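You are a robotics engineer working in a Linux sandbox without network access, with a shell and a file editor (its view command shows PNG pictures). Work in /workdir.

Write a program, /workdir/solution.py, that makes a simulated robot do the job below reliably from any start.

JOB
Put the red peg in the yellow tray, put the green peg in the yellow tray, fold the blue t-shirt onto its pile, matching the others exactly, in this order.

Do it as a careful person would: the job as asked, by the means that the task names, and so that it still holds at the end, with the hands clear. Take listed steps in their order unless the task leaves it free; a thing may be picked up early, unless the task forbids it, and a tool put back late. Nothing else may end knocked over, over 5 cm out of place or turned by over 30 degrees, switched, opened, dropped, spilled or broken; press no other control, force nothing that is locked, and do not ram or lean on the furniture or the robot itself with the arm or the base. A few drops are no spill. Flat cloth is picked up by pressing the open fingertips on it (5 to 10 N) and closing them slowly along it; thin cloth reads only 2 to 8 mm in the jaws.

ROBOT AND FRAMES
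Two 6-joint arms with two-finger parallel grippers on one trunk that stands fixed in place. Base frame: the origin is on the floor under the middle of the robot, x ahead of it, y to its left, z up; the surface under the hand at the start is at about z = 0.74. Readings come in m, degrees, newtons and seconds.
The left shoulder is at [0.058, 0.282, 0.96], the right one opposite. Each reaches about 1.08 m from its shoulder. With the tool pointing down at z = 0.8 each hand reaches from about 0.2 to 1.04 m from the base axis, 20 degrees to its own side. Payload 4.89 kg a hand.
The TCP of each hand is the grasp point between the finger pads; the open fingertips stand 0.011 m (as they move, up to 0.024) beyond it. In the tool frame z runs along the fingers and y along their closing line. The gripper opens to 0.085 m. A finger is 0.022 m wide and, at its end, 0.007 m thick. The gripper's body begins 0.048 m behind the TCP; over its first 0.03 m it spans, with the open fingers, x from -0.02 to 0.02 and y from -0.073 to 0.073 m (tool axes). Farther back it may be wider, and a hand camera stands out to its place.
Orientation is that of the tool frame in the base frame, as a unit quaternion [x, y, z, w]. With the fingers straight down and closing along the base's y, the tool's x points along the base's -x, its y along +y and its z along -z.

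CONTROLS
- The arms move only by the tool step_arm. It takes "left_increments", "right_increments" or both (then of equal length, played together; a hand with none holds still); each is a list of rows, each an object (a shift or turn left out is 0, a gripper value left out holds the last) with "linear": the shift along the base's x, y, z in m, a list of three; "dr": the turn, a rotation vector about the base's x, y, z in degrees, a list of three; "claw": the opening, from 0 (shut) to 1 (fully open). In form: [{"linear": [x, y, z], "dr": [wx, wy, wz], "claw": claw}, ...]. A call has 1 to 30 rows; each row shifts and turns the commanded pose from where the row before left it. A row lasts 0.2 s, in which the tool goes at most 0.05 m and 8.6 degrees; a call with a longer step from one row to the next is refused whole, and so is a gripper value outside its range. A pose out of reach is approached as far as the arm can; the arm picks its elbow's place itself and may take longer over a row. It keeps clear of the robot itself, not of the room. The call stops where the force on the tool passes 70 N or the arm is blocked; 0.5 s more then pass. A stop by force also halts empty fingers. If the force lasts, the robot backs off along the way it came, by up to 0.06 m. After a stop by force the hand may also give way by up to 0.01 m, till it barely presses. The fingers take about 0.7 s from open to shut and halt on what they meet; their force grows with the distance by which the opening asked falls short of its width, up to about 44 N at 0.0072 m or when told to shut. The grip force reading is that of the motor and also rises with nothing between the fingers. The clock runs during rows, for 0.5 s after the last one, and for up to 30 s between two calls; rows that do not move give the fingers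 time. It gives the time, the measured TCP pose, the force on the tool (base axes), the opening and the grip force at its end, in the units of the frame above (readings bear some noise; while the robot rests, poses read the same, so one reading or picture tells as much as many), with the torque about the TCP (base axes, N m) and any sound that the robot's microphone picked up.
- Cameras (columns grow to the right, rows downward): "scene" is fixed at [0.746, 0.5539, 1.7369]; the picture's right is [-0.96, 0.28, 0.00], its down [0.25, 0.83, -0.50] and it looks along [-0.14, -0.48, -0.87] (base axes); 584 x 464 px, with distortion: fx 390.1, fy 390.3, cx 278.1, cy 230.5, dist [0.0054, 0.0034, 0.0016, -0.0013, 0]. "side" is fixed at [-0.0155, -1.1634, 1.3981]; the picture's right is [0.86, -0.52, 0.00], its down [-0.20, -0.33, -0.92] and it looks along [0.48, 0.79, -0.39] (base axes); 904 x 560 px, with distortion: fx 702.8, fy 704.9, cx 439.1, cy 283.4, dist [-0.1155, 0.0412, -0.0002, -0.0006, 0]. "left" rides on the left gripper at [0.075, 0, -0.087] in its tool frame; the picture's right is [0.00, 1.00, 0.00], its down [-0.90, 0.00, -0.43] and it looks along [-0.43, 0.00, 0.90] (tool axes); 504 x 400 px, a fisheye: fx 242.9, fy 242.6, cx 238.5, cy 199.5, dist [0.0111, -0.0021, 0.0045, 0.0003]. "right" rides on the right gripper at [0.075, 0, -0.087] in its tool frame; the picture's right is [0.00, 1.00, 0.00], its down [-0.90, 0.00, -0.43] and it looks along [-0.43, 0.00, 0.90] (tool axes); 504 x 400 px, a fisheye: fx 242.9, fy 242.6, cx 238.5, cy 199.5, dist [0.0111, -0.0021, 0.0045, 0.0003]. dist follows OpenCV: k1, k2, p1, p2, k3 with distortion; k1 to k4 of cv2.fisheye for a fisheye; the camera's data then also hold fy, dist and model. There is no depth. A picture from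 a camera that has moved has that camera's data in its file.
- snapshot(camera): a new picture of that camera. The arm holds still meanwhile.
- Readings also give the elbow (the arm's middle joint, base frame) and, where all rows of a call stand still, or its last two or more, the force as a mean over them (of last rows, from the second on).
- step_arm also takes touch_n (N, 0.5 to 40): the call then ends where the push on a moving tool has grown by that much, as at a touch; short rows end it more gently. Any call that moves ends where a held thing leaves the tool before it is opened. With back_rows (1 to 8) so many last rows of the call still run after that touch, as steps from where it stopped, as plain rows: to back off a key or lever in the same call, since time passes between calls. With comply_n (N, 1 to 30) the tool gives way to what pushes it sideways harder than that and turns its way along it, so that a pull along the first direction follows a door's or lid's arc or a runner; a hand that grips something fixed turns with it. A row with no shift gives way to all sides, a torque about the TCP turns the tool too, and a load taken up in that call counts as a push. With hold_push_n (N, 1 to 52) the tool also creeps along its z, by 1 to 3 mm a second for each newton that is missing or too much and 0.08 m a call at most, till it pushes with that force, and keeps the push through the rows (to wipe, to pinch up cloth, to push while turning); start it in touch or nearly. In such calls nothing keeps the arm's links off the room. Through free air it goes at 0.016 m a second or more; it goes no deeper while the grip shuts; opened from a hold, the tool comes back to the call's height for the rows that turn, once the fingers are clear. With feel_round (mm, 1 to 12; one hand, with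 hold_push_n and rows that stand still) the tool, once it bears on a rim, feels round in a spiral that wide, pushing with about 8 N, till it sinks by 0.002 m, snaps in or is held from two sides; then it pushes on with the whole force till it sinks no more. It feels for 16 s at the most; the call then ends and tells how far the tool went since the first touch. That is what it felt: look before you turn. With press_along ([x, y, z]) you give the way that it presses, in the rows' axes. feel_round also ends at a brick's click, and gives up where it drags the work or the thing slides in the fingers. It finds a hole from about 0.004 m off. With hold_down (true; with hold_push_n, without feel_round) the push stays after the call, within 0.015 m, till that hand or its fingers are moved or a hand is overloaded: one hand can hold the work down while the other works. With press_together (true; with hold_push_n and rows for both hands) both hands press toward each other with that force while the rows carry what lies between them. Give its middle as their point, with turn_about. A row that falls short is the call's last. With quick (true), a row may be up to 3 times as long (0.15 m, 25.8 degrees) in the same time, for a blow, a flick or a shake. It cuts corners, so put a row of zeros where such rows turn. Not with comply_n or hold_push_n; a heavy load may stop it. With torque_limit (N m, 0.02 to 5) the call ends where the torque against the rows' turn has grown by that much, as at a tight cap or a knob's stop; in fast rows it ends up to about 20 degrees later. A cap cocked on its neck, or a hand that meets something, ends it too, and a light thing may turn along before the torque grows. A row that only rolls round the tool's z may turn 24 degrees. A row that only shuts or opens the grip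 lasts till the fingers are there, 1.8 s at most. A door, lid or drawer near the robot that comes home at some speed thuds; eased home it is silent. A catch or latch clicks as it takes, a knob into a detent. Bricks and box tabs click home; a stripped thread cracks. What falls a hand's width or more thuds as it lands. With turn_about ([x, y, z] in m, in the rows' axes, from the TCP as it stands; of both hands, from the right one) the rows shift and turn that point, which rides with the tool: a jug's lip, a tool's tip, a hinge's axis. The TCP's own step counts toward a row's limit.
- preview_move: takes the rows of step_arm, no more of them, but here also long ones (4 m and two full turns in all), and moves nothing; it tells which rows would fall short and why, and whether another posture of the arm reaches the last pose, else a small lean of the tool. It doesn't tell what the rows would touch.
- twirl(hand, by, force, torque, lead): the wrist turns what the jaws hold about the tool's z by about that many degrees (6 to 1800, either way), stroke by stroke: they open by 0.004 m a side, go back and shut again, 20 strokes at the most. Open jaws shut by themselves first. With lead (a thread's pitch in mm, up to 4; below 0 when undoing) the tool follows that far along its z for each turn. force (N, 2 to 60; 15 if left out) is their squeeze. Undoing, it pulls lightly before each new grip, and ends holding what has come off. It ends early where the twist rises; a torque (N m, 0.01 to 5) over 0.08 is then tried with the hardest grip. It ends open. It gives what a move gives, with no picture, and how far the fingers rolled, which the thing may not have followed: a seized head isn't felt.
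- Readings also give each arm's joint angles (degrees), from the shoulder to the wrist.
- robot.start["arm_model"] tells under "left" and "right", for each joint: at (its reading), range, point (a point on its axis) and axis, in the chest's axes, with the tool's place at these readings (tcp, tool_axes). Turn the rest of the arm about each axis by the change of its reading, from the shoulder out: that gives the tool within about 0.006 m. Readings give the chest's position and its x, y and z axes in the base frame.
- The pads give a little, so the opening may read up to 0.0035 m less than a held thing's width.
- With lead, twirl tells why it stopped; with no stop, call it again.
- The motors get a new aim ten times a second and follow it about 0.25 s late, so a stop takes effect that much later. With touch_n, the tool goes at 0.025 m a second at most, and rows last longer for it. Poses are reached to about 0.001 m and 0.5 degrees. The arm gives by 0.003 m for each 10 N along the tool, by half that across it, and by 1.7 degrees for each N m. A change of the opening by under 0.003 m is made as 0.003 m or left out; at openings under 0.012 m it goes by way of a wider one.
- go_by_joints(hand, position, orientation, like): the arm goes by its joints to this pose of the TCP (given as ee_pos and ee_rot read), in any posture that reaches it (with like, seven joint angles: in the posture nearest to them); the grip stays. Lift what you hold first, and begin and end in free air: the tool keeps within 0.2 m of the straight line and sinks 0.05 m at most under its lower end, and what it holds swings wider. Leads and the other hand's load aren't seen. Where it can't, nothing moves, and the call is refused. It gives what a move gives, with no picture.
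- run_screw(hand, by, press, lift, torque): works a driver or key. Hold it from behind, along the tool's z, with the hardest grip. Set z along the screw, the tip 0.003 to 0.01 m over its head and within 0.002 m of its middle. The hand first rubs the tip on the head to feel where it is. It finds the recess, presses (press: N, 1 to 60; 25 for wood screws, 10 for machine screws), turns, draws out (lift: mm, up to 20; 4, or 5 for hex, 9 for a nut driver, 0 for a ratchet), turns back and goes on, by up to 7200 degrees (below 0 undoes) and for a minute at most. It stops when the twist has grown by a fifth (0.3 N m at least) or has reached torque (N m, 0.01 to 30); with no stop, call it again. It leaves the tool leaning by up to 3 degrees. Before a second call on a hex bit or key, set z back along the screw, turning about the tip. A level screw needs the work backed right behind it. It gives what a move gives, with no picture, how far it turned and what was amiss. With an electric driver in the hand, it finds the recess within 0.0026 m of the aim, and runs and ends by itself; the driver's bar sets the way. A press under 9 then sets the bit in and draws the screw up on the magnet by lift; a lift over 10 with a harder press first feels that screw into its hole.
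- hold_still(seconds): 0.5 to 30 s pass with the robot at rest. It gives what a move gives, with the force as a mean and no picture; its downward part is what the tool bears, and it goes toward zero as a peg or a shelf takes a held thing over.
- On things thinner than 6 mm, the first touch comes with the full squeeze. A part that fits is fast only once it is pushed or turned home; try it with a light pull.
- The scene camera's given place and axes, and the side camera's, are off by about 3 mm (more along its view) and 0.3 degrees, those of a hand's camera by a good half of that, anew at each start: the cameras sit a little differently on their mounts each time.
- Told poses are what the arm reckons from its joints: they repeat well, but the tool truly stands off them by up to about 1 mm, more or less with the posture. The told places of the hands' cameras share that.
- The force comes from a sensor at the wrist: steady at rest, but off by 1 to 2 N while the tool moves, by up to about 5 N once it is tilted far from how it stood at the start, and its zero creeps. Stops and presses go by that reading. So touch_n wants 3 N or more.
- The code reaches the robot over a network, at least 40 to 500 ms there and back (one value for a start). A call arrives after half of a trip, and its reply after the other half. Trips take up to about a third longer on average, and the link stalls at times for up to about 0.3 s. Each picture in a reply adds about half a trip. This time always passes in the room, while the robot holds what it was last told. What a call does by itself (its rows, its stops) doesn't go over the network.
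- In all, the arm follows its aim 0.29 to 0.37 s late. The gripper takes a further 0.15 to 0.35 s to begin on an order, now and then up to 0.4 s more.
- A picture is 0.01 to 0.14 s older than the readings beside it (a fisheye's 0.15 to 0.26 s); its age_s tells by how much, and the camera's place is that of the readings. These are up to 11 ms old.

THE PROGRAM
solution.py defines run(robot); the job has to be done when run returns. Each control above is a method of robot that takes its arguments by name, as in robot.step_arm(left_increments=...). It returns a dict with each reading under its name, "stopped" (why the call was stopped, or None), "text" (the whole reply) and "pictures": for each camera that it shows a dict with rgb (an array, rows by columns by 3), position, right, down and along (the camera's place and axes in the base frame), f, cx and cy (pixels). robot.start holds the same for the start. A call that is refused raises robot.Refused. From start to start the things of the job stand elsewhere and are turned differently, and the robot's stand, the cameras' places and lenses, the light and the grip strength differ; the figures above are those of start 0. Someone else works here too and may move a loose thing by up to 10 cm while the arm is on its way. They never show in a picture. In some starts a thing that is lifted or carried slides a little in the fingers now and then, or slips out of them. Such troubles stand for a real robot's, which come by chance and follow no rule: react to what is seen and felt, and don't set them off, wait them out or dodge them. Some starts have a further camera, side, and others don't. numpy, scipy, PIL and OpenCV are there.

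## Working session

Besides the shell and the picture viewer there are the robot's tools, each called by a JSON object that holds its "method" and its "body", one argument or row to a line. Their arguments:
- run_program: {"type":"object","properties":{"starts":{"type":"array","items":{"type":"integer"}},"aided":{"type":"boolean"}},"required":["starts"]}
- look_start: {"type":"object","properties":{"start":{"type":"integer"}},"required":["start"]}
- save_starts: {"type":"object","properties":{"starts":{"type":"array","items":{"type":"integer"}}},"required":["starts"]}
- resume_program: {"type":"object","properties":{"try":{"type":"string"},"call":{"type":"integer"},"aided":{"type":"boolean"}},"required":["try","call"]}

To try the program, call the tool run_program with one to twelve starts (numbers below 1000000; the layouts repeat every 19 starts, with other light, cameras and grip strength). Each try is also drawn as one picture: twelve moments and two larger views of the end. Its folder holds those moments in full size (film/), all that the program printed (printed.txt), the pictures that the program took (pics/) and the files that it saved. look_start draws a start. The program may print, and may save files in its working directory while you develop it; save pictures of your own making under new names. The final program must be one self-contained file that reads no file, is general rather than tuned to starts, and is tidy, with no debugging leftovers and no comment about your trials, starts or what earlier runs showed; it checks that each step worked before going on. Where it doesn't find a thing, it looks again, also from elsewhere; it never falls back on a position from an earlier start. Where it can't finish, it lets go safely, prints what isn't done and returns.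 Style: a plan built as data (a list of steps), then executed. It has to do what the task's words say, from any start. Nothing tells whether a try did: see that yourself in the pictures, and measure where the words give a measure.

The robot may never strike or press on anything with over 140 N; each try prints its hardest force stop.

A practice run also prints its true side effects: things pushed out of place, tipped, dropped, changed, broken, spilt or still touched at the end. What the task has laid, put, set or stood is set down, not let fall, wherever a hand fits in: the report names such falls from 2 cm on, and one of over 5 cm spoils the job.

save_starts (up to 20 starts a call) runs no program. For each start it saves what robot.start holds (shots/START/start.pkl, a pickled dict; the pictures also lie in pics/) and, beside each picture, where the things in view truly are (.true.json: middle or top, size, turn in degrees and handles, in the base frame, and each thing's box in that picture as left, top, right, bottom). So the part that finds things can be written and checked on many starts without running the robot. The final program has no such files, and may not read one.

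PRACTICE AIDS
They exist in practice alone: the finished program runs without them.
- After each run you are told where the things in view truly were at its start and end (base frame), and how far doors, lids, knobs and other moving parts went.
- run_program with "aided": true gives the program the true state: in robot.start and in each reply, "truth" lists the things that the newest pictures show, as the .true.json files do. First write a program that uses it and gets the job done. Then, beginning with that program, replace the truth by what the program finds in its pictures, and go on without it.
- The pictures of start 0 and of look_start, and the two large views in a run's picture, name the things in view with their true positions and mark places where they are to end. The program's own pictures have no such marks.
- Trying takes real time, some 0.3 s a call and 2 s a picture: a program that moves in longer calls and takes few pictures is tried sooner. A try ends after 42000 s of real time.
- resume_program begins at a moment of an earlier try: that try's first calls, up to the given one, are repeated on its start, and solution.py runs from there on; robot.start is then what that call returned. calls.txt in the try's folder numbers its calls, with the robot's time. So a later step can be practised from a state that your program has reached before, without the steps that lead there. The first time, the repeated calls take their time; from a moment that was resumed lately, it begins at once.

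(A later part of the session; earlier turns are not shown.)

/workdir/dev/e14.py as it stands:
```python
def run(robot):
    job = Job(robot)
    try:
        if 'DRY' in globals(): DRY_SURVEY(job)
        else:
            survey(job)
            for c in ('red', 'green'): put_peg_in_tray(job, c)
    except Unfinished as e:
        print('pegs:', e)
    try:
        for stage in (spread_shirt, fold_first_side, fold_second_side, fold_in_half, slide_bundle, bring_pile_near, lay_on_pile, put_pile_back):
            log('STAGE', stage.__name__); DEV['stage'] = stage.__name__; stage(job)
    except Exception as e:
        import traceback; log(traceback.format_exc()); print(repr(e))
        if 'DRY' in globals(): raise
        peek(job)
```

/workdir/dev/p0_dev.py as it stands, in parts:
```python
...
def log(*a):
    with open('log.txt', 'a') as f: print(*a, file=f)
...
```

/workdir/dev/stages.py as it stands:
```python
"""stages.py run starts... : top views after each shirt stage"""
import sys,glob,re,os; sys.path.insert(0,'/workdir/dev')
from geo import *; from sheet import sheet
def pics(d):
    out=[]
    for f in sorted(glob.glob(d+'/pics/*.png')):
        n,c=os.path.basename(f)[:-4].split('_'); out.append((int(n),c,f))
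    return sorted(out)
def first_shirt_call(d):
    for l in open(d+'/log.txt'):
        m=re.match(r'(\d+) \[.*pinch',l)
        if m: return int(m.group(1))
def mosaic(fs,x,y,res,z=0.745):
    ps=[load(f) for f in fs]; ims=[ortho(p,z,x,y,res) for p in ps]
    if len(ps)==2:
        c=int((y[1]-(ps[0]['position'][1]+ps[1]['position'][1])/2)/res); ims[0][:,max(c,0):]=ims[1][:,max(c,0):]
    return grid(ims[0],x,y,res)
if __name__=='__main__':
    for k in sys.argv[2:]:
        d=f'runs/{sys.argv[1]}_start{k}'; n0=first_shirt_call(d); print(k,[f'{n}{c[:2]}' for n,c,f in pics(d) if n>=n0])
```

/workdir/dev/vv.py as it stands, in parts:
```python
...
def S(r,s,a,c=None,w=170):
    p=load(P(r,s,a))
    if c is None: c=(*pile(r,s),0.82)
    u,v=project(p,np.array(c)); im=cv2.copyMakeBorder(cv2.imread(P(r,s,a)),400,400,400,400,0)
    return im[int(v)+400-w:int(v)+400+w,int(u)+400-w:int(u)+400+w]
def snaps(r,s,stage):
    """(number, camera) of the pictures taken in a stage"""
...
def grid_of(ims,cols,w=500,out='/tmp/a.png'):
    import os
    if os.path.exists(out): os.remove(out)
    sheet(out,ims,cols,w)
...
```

```bash
cd /workdir; sed -n '/STAGE fold_in_half/,$p' runs/020_start21/log.txt | cut -c1-250; sed -n '/STAGE fold_in_half/,/STAGE slide/p' runs/020_start32/log.txt | cut -c1-250; cd dev; cat > v3.py <<'E'
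from vv import *
ims=[]
for s in (21,25,20):
    sn=snaps('020',s,'fold_in_half')
    sc=[n for n,c in sn if c=='scene']
    ims.append(S('020',s,sc[1],c=(0.56,-0.25,0.78),w=75))
    sn=snaps('020',s,'lay_on_pile'); sd=[n for n,c in sn if c=='side']; sc=[n for n,c in sn if c=='scene']
    ims.append(S('020',s,sd[0],c=(0.56,-0.2,0.76),w=110)); ims.append(S('020',s,sd[1],c=(0.56,-0.04,1.02),w=140)); ims.append(S('020',s,sc[1],w=100));ims.append(S('020',s,sd[-2],w=190))
grid_of(ims,5,400)
E
python3 v3.py
```

```text
STAGE fold_in_half
97 [overview<look_at_shirt<fold_in_half] t=199.2 rows=11 wall=13 stop=None | l [0.598, 0.3, 1.331] F [0.5, -0.1, -0.7] w 0.0851 ff 0.1 | r [0.6, -0.28, 1.329] F [-0.6, 0.4, -0.9] w 0.0851 ff 0.1
98 snap left
99 snap right
100 snap side
   strip [0.573 0.39 ] 89.4 0.95 [89.4, 88.5] [ 0.    -0.007] widths [[-0.126, 0.133], [-0.128, 0.128], [-0.131, 0.128], [-0.131, 0.135], [-0.127, 0.13]]
   grip left [0.681 0.366 0.762] [ -31.    4. -121.]
      left corner [-0.009 -0.124] start [-0.042 -0.105] hem -0.652 crease -0.352
   grip right [0.441 0.366 0.762] [ 29.   4. -61.]
      right corner [-0.013  0.131] start [-0.046  0.112] hem -0.652 crease -0.352
101 [carry<take_cloth<fold_in_half] t=203.9 rows=18 wall=12 stop=None | l [0.681, 0.367, 0.803] F [-0.4, -0.4, -0.1] w 0.0452 ff 0.2 | r [0.442, 0.366, 0.802] F [-0.8, -0.5, 0.1] w 0.0452 ff 0.1
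102 [carry<take_cloth<fold_in_half] t=205.2 rows=3 wall=25 stop=None | l [0.682, 0.367, 0.766] F [-1.4, 0.2, 5.4] w 0.0461 ff 0.7 | r [0.442, 0.366, 0.765] F [-0.8, -0.7, 5.8] w 0.0461 ff 0.9
103 [take_cloth<fold_in_half] t=207.4 rows=6 wall=84 stop=None | l [0.676, 0.356, 0.768] F [-1.5, -1.2, 5.9] w 0.0029 ff 23.0 | r [0.449, 0.355, 0.767] F [-0.9, -1.2, 5.4] w 0.0043 ff 22.7
104 [carry<fold_in_half] t=212.8 rows=18 wall=180 stop=None | l [0.672, 0.001, 1.05] F [-0.2, -0.3, -0.7] w 0.0023 ff 22.7 | r [0.435, -0.005, 1.046] F [-1.8, -0.9, 0.1] w 0.004 ff 23.4
105 snap scene
106 [carry<fold_in_half] t=217.7 rows=16 wall=197 stop=None | l [0.663, -0.274, 0.783] F [-0.6, 0.4, 0.8] w 0.0023 ff 22.6 | r [0.436, -0.269, 0.783] F [-0.6, 0.1, 0.6] w 0.004 ff 22.9
107 snap scene
108 [release<fold_in_half] t=219.8 rows=3 wall=65 stop=None | l [0.648, -0.257, 0.853] F [-0.4, -0.4, -0.1] w 0.0403 ff 0.0 | r [0.436, -0.27, 0.853] F [-0.3, 0.2, -0.6] w 0.04 ff 0.1
STAGE slide_bundle
   slide 0.0
STAGE bring_pile_near
   push 0.0
STAGE lay_on_pile
109 [overview<look_at_shirt<see_bundle] t=224.7 rows=16 wall=11 stop=None | l [0.6, 0.301, 1.332] F [0.1, -0.2, -0.5] w 0.0851 ff 0.0 | r [0.6, -0.281, 1.33] F [-0.7, 0.3, -0.5] w 0.0851 ff 0.1
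110 snap left
111 snap right
112 snap side
   bundle [0.558 0.019] -92.4 hem [0.281 0.007] lengths [[0.001, 0.274], [-0.002, 0.308], [-0.002, 0.283], [0.001, 0.336], [0.004, 0.315]] widths [[-0.138, 0.134], [-0.135, 0.137], [-0.133, 0.133]]
   neck by print [ 0.336 -0.002]
   pile Box([0.5492, -0.5808], 3.1, [0.3547, 0.2802]) -> Box([0.5497, -0.5811], 3.1, [0.3555, 0.2808])
   grip left [ 0.659 -0.244  0.764] [ -92.   14. -124.]
      left overhang -0.002 opening 0.055
   grip right [ 0.437 -0.239  0.761] [-92.   7.  -2.]
      right overhang 0.012 opening 0.06
113 [carry<take_cloth<lay_on_pile] t=230.0 rows=16 wall=10 stop=None | l [0.658, -0.243, 0.806] F [-0.4, -0.7, -0.3] w 0.0553 ff 0.0 | r [0.437, -0.239, 0.801] F [-0.8, -0.2, 0.2] w 0.0605 ff 0.1
114 [carry<take_cloth<lay_on_pile] t=231.3 rows=3 wall=27 stop=None | l [0.659, -0.243, 0.768] F [-1.0, -0.4, 3.8] w 0.0553 ff 0.4 | r [0.437, -0.239, 0.762] F [-1.1, -1.1, 6.7] w 0.0612 ff 1.6
115 [take_cloth<lay_on_pile] t=234.5 rows=8 wall=119 stop=None | l [0.643, -0.242, 0.773] F [-0.5, 0.3, 5.4] w 0.0112 ff 23.0 | r [0.455, -0.24, 0.769] F [0.0, -1.5, 7.8] w 0.0088 ff 16.9
116 [carry<lay_on_pile] t=237.4 rows=11 wall=101 stop=None | l [0.646, -0.073, 1.138] F [-0.6, -0.4, -1.3] w 0.0108 ff 23.0 | r [0.467, -0.067, 1.135] F [-0.1, -0.1, -0.6] w 0.0076 ff 14.2
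117 snap side
118 [carry<lay_on_pile] t=242.1 rows=15 wall=172 stop=None | l [0.361, -0.483, 1.114] F [-0.8, -2.1, -0.1] w 0.0104 ff 21.5 | r [0.375, -0.683, 1.113] F [-0.5, 0.7, -0.6] w 0.0072 ff 13.4
119 snap scene
120 snap side
121 [carry<lay_on_pile] t=246.6 rows=13 wall=170 stop=None | l [0.623, -0.469, 0.82] F [-0.4, -0.6, 2.1] w 0.0101 ff 21.5 | r [0.634, -0.674, 0.82] F [-2.7, -1.6, 1.8] w 0.0072 ff 13.2
122 snap scene
123 snap side
124 [release<lay_on_pile] t=249.6 rows=3 wall=80 stop=None | l [0.594, -0.434, 0.878] F [-0.7, -1.2, 1.4] w 0.05 ff 0.2 | r [0.616, -0.687, 0.88] F [-1.4, -1.2, 0.9] w 0.05 ff 0.1
125 [look_at_pile<lay_on_pile] t=253.4 rows=15 wall=9 stop=None | l [0.549, 0.201, 1.152] F [0.0, 0.3, -0.3] w 0.0851 ff 0.1 | r [0.601, -0.578, 1.138] F [0.1, 0.1, -0.6] w 0.0848 ff 0.1
126 snap right
127 snap scene
128 snap side
   on pile Box([0.5497, -0.5811], 3.1, [0.3555, 0.2808]) [-0.189 -0.146] [0.17  0.143] neck [0.159 0.001]
STAGE put_pile_back
STAGE fold_in_half
99 [overview<look_at_shirt<fold_in_half] t=199.1 rows=11 wall=16 stop=None | l [0.598, 0.301, 1.332] F [0.3, 0.1, -0.3] w 0.0847 ff 0.1 | r [0.599, -0.28, 1.331] F [0.2, -0.7, -0.3] w 0.0852 ff 0.0
100 snap left
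101 snap right
102 snap side
   strip [0.567 0.389] 88.3 0.93 [90.0, 89.6] [-0.    -0.009] widths [[-0.13, 0.131], [-0.133, 0.133], [-0.136, 0.133], [-0.137, 0.137], [-0.135, 0.132]]
   grip left [0.682 0.363 0.762] [ -30.    4. -120.]
      left corner [-0.012 -0.131] start [-0.045 -0.112] hem -0.656 crease -0.352
   grip right [0.437 0.366 0.762] [ 30.   4. -60.]
      right corner [-0.01   0.129] start [-0.043  0.11 ] hem -0.656 crease -0.352
103 [carry<take_cloth<fold_in_half] t=204.1 rows=18 wall=11 stop=None | l [0.681, 0.364, 0.804] F [0.1, 0.0, 0.0] w 0.0449 ff 0.1 | r [0.436, 0.366, 0.803] F [0.0, 0.0, -0.2] w 0.0451 ff 0.0
104 [carry<take_cloth<fold_in_half] t=205.4 rows=3 wall=31 stop=None | l [0.682, 0.364, 0.766] F [-0.3, -0.3, 4.3] w 0.0451 ff 0.8 | r [0.437, 0.366, 0.765] F [-0.3, -0.4, 3.9] w 0.0456 ff 0.4
105 [take_cloth<fold_in_half] t=207.3 rows=6 wall=86 stop=None | l [0.675, 0.354, 0.768] F [-1.1, 0.1, 5.6] w 0.0048 ff 11.0 | r [0.443, 0.356, 0.767] F [0.5, -0.6, 4.7] w 0.0053 ff 12.0
106 [carry<fold_in_half] t=211.8 rows=18 wall=239 stop=None | l [0.677, -0.0, 1.05] F [-0.6, 1.5, 0.4] w 0.0036 ff 31.0 | r [0.435, -0.009, 1.047] F [-0.8, -1.0, 1.1] w 0.0041 ff 30.8
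107 snap scene
108 [carry<fold_in_half] t=215.8 rows=16 wall=217 stop=None | l [0.672, -0.272, 0.785] F [-1.0, -0.4, 2.2] w 0.0036 ff 30.7 | r [0.439, -0.275, 0.783] F [0.6, 0.7, 0.5] w 0.0041 ff 31.0
109 snap scene
110 [release<fold_in_half] t=217.9 rows=3 wall=94 stop=None | l [0.657, -0.254, 0.853] F [0.1, -0.8, -0.3] w 0.0396 ff 0.0 | r [0.439, -0.275, 0.853] F [-0.7, 0.1, -0.6] w 0.0401 ff 0.1
STAGE slide_bundle
```

View /tmp/a.png

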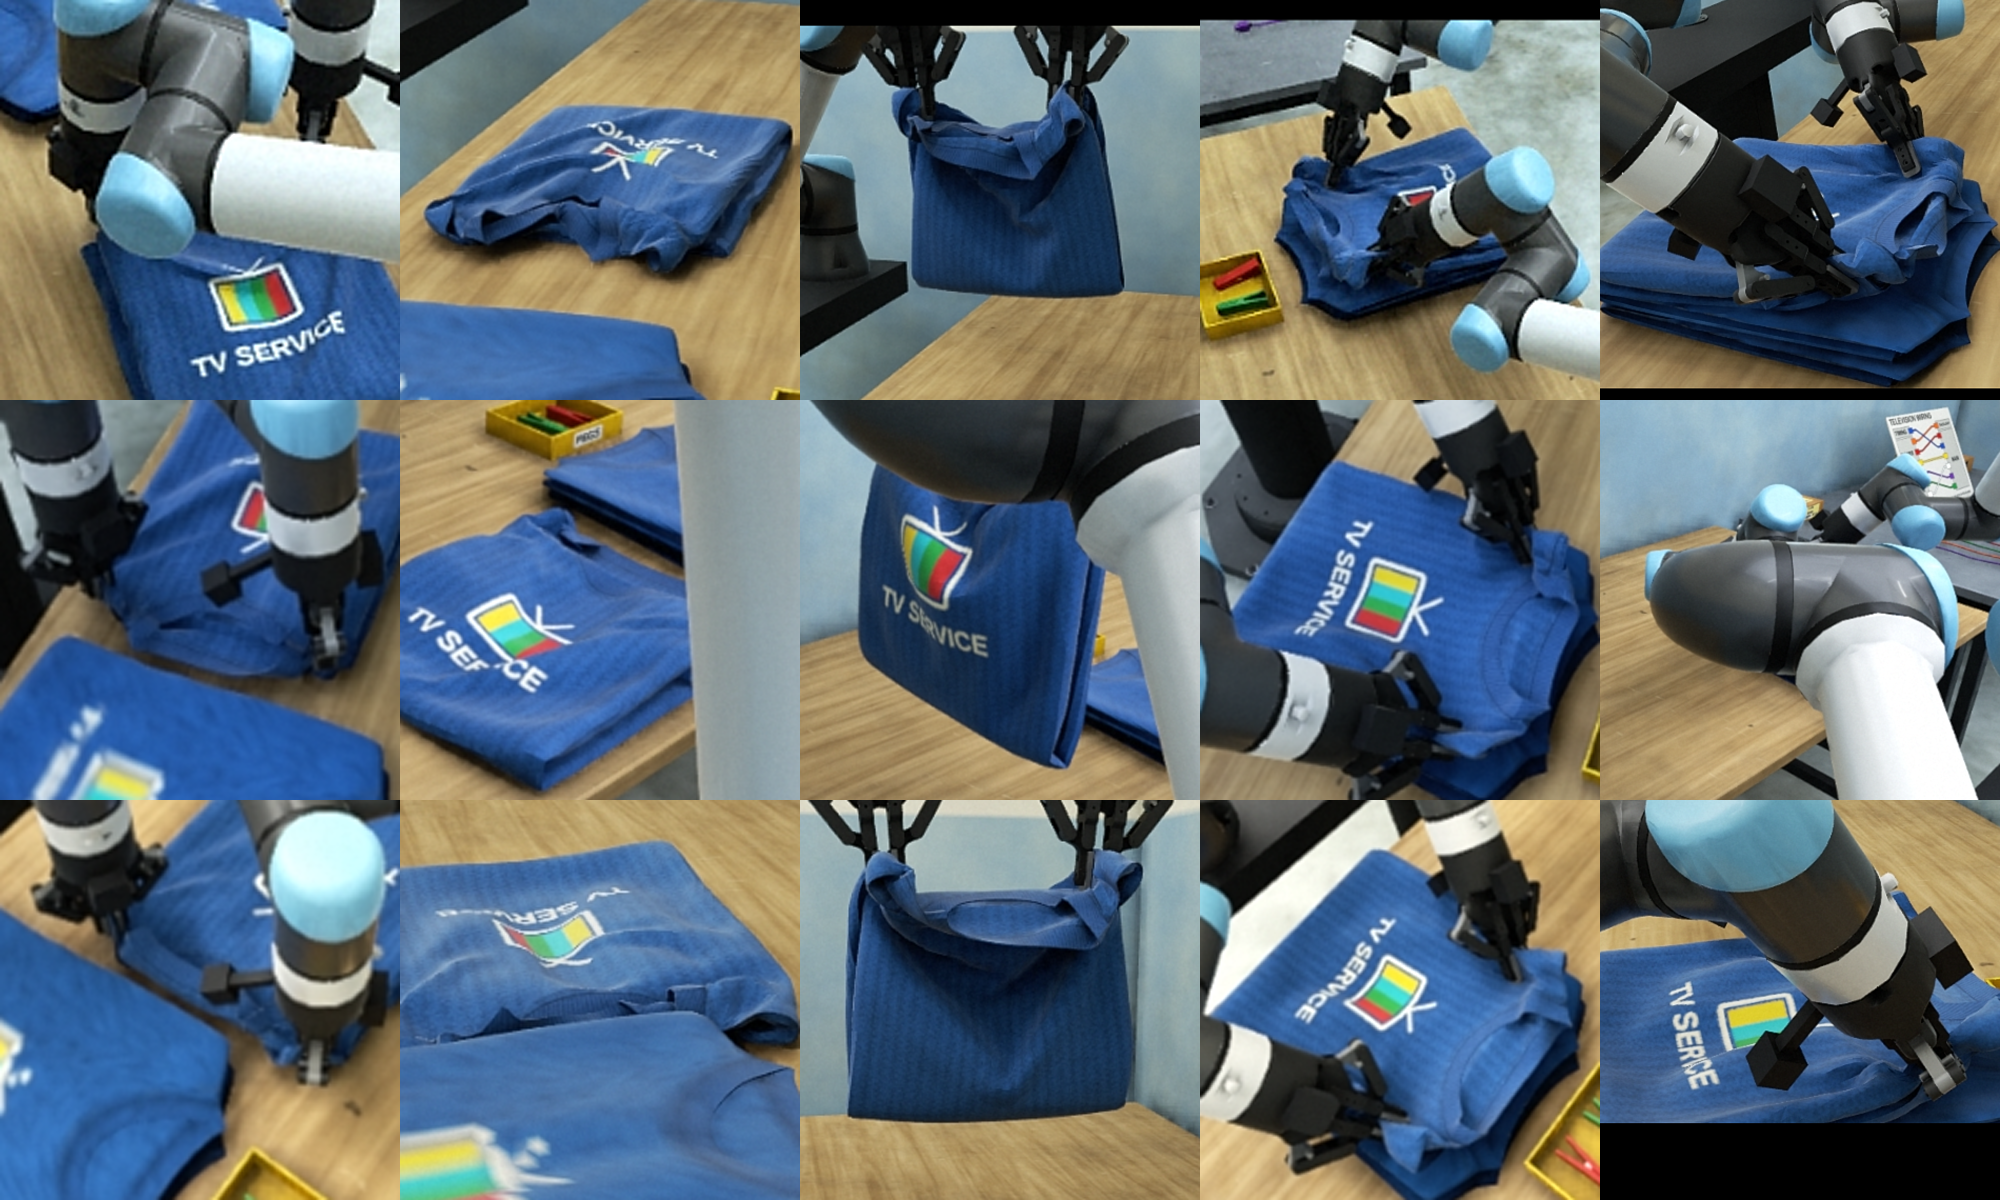

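```bash
cd /workdir; grep -H 'left the tool' runs/*/log.txt | sed 's/log.txt//' | cut -c1-150; echo; grep -v '     T ' runs/013_start2/log.txt | sed -n '/STAGE spread/,$p' | cut -c1-230 | head -40
```

```text
runs/008_start14/:71 [carry_peg<lay_peg_in_tray<put_peg_in_tray] t=112.6 rows=20 wall=19 stop=stopped in row 20 (right hand): the held thing left the 
runs/010_start12/:29 [carry_peg<pass_peg_on<put_peg_in_tray] t=53.6 rows=18 wall=46 stop=stopped in row 18 (left hand): the held thing left the tool; 
runs/010_start12/:40 [carry_peg<lay_peg_in_tray<put_peg_in_tray] t=73.3 rows=12 wall=11 stop=stopped in row 9 (right hand): the held thing left the to
runs/012_start1/:126 [release<lay_on_pile] t=244.8 rows=3 wall=82 stop=stopped in row 3 (left hand): the held thing left the tool; the commanded pose 
runs/012_start13/:31 [carry_peg<put_peg_down<pass_peg_on] t=60.1 rows=12 wall=8 stop=stopped in row 12 (left hand): the held thing left the tool; the 
runs/012_start13/:42 [carry_peg<lay_peg_in_tray<put_peg_in_tray] t=83.3 rows=17 wall=10 stop=stopped in row 16 (right hand): the held thing left the t
runs/012_start13/:126 [release<lay_on_pile] t=270.4 rows=3 wall=70 stop=stopped in row 3 (left hand): the held thing left the tool; the commanded pose
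runs/012_start14/:73 [tray_in_place<lay_peg_in_tray<put_peg_in_tray] t=106.8 rows=6 wall=3 stop=stopped in row 4 (right hand): the held thing left the
runs/013_start10/:12 [carry_peg<put_peg_down<pass_peg_on] t=15.7 rows=20 wall=6 stop=stopped in row 5 (left hand): the held thing left the tool; the c
runs/013_start2/:65 [carry<hang_and_lay<spread_shirt] t=120.3 rows=17 wall=139 stop=stopped in row 17 (right hand): the held thing left the tool; the 
runs/015_start16/:15 [carry_peg<put_peg_down<lay_peg_in_tray] t=22.9 rows=4 wall=5 stop=stopped in row 4 (right hand): the held thing left the tool; t
runs/015_start16/:44 [carry_peg<lay_peg_in_tray<put_peg_in_tray] t=69.7 rows=17 wall=11 stop=stopped in row 17 (right hand): the held thing left the t
runs/020_start21/:13 [tray_in_place<lay_peg_in_tray<put_peg_in_tray] t=21.9 rows=6 wall=7 stop=stopped in row 6 (right hand): the held thing left the 

STAGE spread_shirt
52 [overview<look_at_shirt<spread_shirt] t=86.0 rows=2 wall=2 stop=None | l [0.6, 0.3, 1.33] Fz 0.1 w 0.0852 ff 0.1 | r [0.6, -0.281, 1.33] Fz 0.3 w 0.0852 ff 0.0
53 snap left
54 snap right
55 snap side
   heap [0.742 0.042] 13.5 0.36
   pinch {'left': ([0.626, 0.235], 14, 0), 'right': ([0.742, -0.106], 14, 0)}
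56 [pinch<spread_shirt] t=90.5 rows=12 wall=7 stop=None | l [0.627, 0.235, 0.802] Fz 1.1 w 0.0404 ff 0.0 | r [0.742, -0.106, 0.804] Fz 0.0 w 0.04 ff 0.2
57 [pinch<spread_shirt] t=94.0 rows=4 wall=112 stop=None | l [0.627, 0.234, 0.766] Fz 7.7 w 0.002 ff 19.6 | r [0.743, -0.104, 0.77] Fz 13.3 w 0.006 ff 14.4
58 [carry<spread_shirt] t=101.4 rows=29 wall=240 stop=None | l [0.87, 0.169, 0.991] Fz 0.3 w 0.002 ff 19.8 | r [0.913, -0.138, 1.023] Fz -0.8 w 0.0048 ff 12.2
59 [release<spread_shirt] t=104.2 rows=3 wall=81 stop=None | l [0.87, 0.169, 0.992] Fz 0.2 w 0.002 ff 20.1 | r [0.882, -0.146, 1.089] Fz 0.4 w 0.04 ff 0.0
60 [spread_shirt] t=106.9 rows=8 wall=77 stop=None | l [0.87, 0.169, 0.992] Fz -0.1 w 0.002 ff 19.8 | r [0.547, -0.026, 1.08] Fz -0.5 w 0.0852 ff 0.0
61 snap right
62 snap side
   pinch {'right': ([0.67, 0.03], 6, 0)}
63 [pinch<spread_shirt] t=109.6 rows=7 wall=67 stop=None | l [0.87, 0.169, 0.992] Fz 0.7 w 0.002 ff 20.1 | r [0.671, 0.031, 0.803] Fz -0.1 w 0.0396 ff 0.1
64 [pinch<spread_shirt] t=116.1 rows=4 wall=262 stop=None | l [0.87, 0.169, 0.992] Fz 0.4 w 0.002 ff 19.9 | r [0.673, 0.032, 0.768] Fz 11.0 w 0.0044 ff 4.8
65 [carry<hang_and_lay<spread_shirt] t=120.3 rows=17 wall=139 stop=stopped in row 17 (right hand): the held thing left the tool; the commanded pose is now the measured one | l [0.955, 0.337, 1.326] Fz -0.4 w 0.002 ff 20.1 | r [0.9
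   SHORT 0.001 
Traceback (most recent call last):
  File "solution.py", line 991, in run
    log('STAGE', stage.__name__); DEV['stage'] = stage.__name__; stage(job)
                                                                 ~~~~~^^^^^
  File "solution.py", line 773, in spread_shirt
    hang_and_lay(job, dict.fromkeys(HANDS, lane.heading), NECK_Y - 0.075, 0.54, 0.56, max(job.table.near, 0.37), 0)
    ~~~~~~~~~~~~^^^^^^^^^^^^^^^^^^^^^^^^^^^^^^^^^^^^^^^^^^^^^^^^^^^^^^^^^^^^^^^^^^^^^^^^^^^^^^^^^^^^^^^^^^^^^^^^^^^
  File "solution.py", line 741, in hang_and_lay
    carry(job, *swing(job, station(start_x, TABLE + drop + 0.01, 15), {hand: (yaws[hand], 90) for hand in HANDS}))
    ~~~~~^^^^^^^^^^^^^^^^^^^^^^^^^^^^^^^^^^^^^^^^^^^^^^^^^^^^^^^^^^^^^^^^^^^^^^^^^^^^^^^^^^^^^^^^^^^^^^^^^^^^^^^^^
  File "solution.py", line 692, in carry
    raise Unfinished("the arms did not get where they had to")
<run_path>.Unfinished: the arms did not get where they had to
```

```bash
cd /workdir; python3 - <<'E'
import glob,re
# every call in the shirt stages where a held width fell by over 35% or below 2 mm
for f in sorted(glob.glob('runs/0[12]*/log.txt')):
    prev=None; on=False
    for l in open(f):
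        if l.startswith('STAGE'): on=True; st=l.split()[1]
        m=re.match(r'(\d+) (?:\[(.*?)\] )?t=.*?\| l .*? w (\S+)(?: ff (\S+))? \| r .*? w (\S+)(?: ff (\S+))?',l)
        if not (m and on): continue
        w=[float(m[3]),float(m[5])]; ff=[m[4],m[6]]
        if prev and 'take_cloth' not in (m[2] or '').split('<')[0]:
            for i in (0,1):
                if 0.0015<prev[0][i]<0.015 and (w[i]<0.0021 or w[i]<0.55*prev[0][i]): print(f.split('/')[1],st,m[1],'LR'[i],prev[0][i],prev[1][i],'->',w[i],ff[i])
        prev=w,ff
E
```

```text
010_start0 fold_in_half 104 L 0.0048 6.0 -> 0.0024 43.4
010_start1 fold_in_half 104 L 0.0016 1.4 -> 0.0 36.0
010_start3 spread_shirt 68 L 0.0059 5.1 -> 0.0031 21.3
010_start3 fold_in_half 104 L 0.0059 4.4 -> 0.0023 22.2
010_start3 fold_in_half 104 R 0.0066 5.9 -> 0.0035 21.8
010_start4 spread_shirt 68 R 0.002 38.2 -> 0.002 37.9
010_start4 fold_in_half 104 L 0.0048 4.2 -> 0.002 37.7
010_start7 fold_in_half 92 L 0.0048 6.7 -> 0.0023 33.0
011_start1 fold_in_half 108 L 0.0032 6.3 -> 0.002 45.1
011_start5 spread_shirt 58 L 0.0064 6.4 -> 0.0035 21.8
012_start14 fold_first_side 124 L 0.006 5.0 -> 0.0032 20.4
013_start2 spread_shirt 58 L 0.002 19.6 -> 0.002 19.8
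013_start2 spread_shirt 59 L 0.002 19.8 -> 0.002 20.1
013_start2 spread_shirt 60 L 0.002 20.1 -> 0.002 19.8
013_start2 spread_shirt 63 L 0.002 19.8 -> 0.002 20.1
013_start2 spread_shirt 64 L 0.002 20.1 -> 0.002 19.9
013_start2 spread_shirt 65 L 0.002 19.9 -> 0.002 20.1
013_start2 spread_shirt 65 R 0.0044 4.8 -> 0.0 16.2
013_start9 spread_shirt 58 L 0.0064 3.8 -> 0.0031 20.9
015_start10 lay_on_pile 104 R 0.0056 5.3 -> 0.0024 29.2
017_start9 spread_shirt 58 L 0.0059 3.8 -> 0.0025 20.6
020_start25 spread_shirt 72 R 0.0061 2.4 -> 0.0019 22.3
020_start25 spread_shirt 73 R 0.0019 22.3 -> 0.0019 21.1
```

```bash
cd /workdir; ls; ls dev; wc -l dev/p*.py dev/e14.py
```

```text
dev
pics
runs
shots
solution.py
start0
tmp
air.sh
build.sh
dry.py
e1.py
e10.py
e11.py
e12.py
e13.py
e14.py
e2.py
e3.py
e3_full.py
e4.py
e5.py
e6.py
e7.py
e8.py
e9.py
e_pegs.py
geo.py
kin.py
lib0.py
montage0.py
p0_dev.py
p1_base.py
p2_see.py
p2b_shape.py
p3_pegs.py
p4_shirt.py
p4_shirt_010.txt
p4_shirt_011.txt
p4_shirt_012.txt
p4_shirt_013.txt
p4_shirt_015.txt
p4_shirt_017.txt
p4_shirt_018.txt
sheet.py
show.py
stages.py
t1.py
t2.py
v1.py
v2.py
v3.py
vv.py
   25 dev/p0_dev.py
  173 dev/p1_base.py
  147 dev/p2_see.py
   77 dev/p2b_shape.py
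  230 dev/p3_pegs.py
  446 dev/p4_shirt.py
   16 dev/e14.py
 1114 total
```

```bash
cd /workdir; cat dev/p1_base.py
```

```text
"""Put two pegs in a tray, then fold a t-shirt onto its pile.

Lengths are in metres and angles in degrees, all in the base frame. A heading
is an angle about the vertical, counted from the x axis.
"""
from collections import namedtuple

import cv2
import numpy as np
from scipy.ndimage import map_coordinates
from scipy.optimize import minimize
from scipy.spatial.transform import Rotation
from scipy.stats import theilslopes

HANDS = ("left", "right")
TABLE = 0.74
TIPS = 0.024  # how far the nearly shut fingertips stand beyond the TCP
OPENING = 0.085
MOST_LEAN = 76.0
ROW_SHIFT, ROW_TURN, CALL_ROWS = 0.049, 8.5, 30


class Unfinished(Exception):
    """A step could not be completed."""


# ---------------------------------------------------------------- geometry

def way(heading):
    return np.array([np.cos(np.radians(heading)), np.sin(np.radians(heading))])


def heading_of(vector):
    return float(np.degrees(np.arctan2(vector[1], vector[0])))


def wrap(angle, period=360.0):
    return (angle + period / 2) % period - period / 2


def at(point, z):
    return np.array([point[0], point[1], z])


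def length(vector):
    return float(np.linalg.norm(vector))


class Frame:
    """Level axes at a point: the first along a heading, the second to its left."""

    def __init__(self, origin, heading):
        self.origin, self.heading = np.array(origin[:2], float), heading
        self.axes = np.array([way(heading), way(heading + 90)])

    def point(self, along, left=0.0):
        return self.origin + np.array([along, left]) @ self.axes

    def local(self, points):
        return (np.asarray(points) - self.origin) @ self.axes.T


def tool(yaw=0.0, lean=0.0, toward=0.0):
    """Fingers down and closing across the heading yaw, their tips leaned toward a heading."""
    tilt = Rotation.from_rotvec(np.radians(lean) * np.append(way(toward - 90), 0))
    return tilt * Rotation.from_euler("z", yaw, degrees=True) * Rotation.from_quat([0, 1, 0, 0])


def arm_base(hand):
    return np.array([0.06, 0.42 if hand == "left" else -0.42, 0.96])


def reaches(hand, pos, rot, spare=0.022):
    """Whether upper arm and forearm span the way to this tool pose with this much to spare."""
    fingers = rot.apply([0, 0, 1])
    wrist = pos - 0.242 * fingers - arm_base(hand)
    swing = np.degrees(np.arcsin(min(0.134 / length(wrist[:2]), 1)))
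    plane = heading_of(wrist) + (swing if hand == "left" else -swing)
    link = np.cross(fingers, np.append(way(plane + 90), 0))
    forearm_end = wrist - 0.1 * link / length(link)
    return np.hypot(forearm_end[:2] @ way(plane), forearm_end[2]) <= 0.817 - spare


def longest_lean(hand, pos):
    """The lean, and the heading of it, with which the hand reaches farthest toward pos."""
    offset = pos - arm_base(hand)
    return min(70 + heading_of((length(offset[:2]), offset[2])), MOST_LEAN), heading_of(offset)


def leaned(hand, pos, yaw, lean=0.0, toward=0.0, spare=0.022, beyond=0.0):
    """The given tool orientation, leaned outward as far as the arm needs to bring a point this far
    beyond the TCP to pos, or None."""
    most, outward = longest_lean(hand, pos)
    for share in np.linspace(0, 1, 39):
        total = (1 - share) * lean * way(toward) + share * most * way(outward)
        rot = tool(yaw, length(total), heading_of(total))
        if reaches(hand, pos - beyond * rot.apply([0, 0, 1]), rot, spare):
            return rot
    return None


# ---------------------------------------------------------------- motion

Aim = namedtuple("Aim", "pos rot claw", defaults=(None, None, None))


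def claw(width):
    return min(width / OPENING, 1.0)


class Arms:
    """Moves the hands through aims and keeps track of their commanded poses."""

    def __init__(self, robot):
        self.robot = robot
        self.reading = robot.start
        self.pos, self.rot = {}, {}
        self.take_readings()

    def take_readings(self):
        for hand in HANDS:
            self.pos[hand] = np.array(self.reading[hand + "_ee_pos"])
            self.rot[hand] = Rotation.from_quat(self.reading[hand + "_ee_rot"])

    def width(self, hand):
        return self.reading[hand + "_grip_width"]

    def squeeze(self, hand):
        return self.reading[hand + "_finger_force"]

    def force(self, hand):
        return np.array(self.reading[hand + "_ft_force"])

    def move(self, paths, step=ROW_SHIFT, **options):
        """Take the hands through their lists of aims, in step. True if they arrived."""
        rows = {hand: [] for hand in paths}
        pos, rot = dict(self.pos), dict(self.rot)
        for aims in zip(*paths.values()):
            legs = {}
            for hand, aim in zip(paths, aims):
                shift = np.zeros(3) if aim.pos is None else aim.pos - pos[hand]
                turn = Rotation.identity() if aim.rot is None else aim.rot * rot[hand].inv()
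                pos[hand], rot[hand] = pos[hand] + shift, turn * rot[hand]
                legs[hand] = shift, turn.as_rotvec(degrees=True), aim.claw
            count = max(1, *(int(np.ceil(max(length(shift) / step, length(turn) / ROW_TURN)))
                             for shift, turn, _ in legs.values()))
            for hand, (shift, turn, opening) in legs.items():
                row = {"linear": (shift / count).tolist(), "dr": (turn / count).tolist()}
                rows[hand] += [row if opening is None else {**row, "claw": opening}] * count
        for first in range(0, len(next(iter(rows.values()))), CALL_ROWS):
            wall = time.time()  # dev
            self.reading = self.robot.step_arm(
                **{hand + "_increments": rows[hand][first:first + CALL_ROWS] for hand in paths}, **options)
            log_call(self.reading, wall, len(rows[hand]))  # dev
            if self.reading["stopped"]:
                break
        self.missed = max(length(pos[hand] - self.reading[hand + "_ee_pos"]) for hand in paths)
        if self.reading["stopped"] or self.missed > 0.012:
            log("   SHORT", round(self.missed, 3), " / ".join(l for l in self.reading["text"].splitlines() if "short" in l or "joints allow" in l or "reach" in l)[:400])  # dev
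            self.take_readings()
            return False
        self.pos, self.rot = pos, rot
        return True

    def go(self, hand, *aims, **options):
        return self.move({hand: aims}, **options)

    def picture(self, camera):
        reply = self.robot.snapshot(camera=camera)
        log_snap(reply, camera)  # dev
        return reply["pictures"][camera]
```

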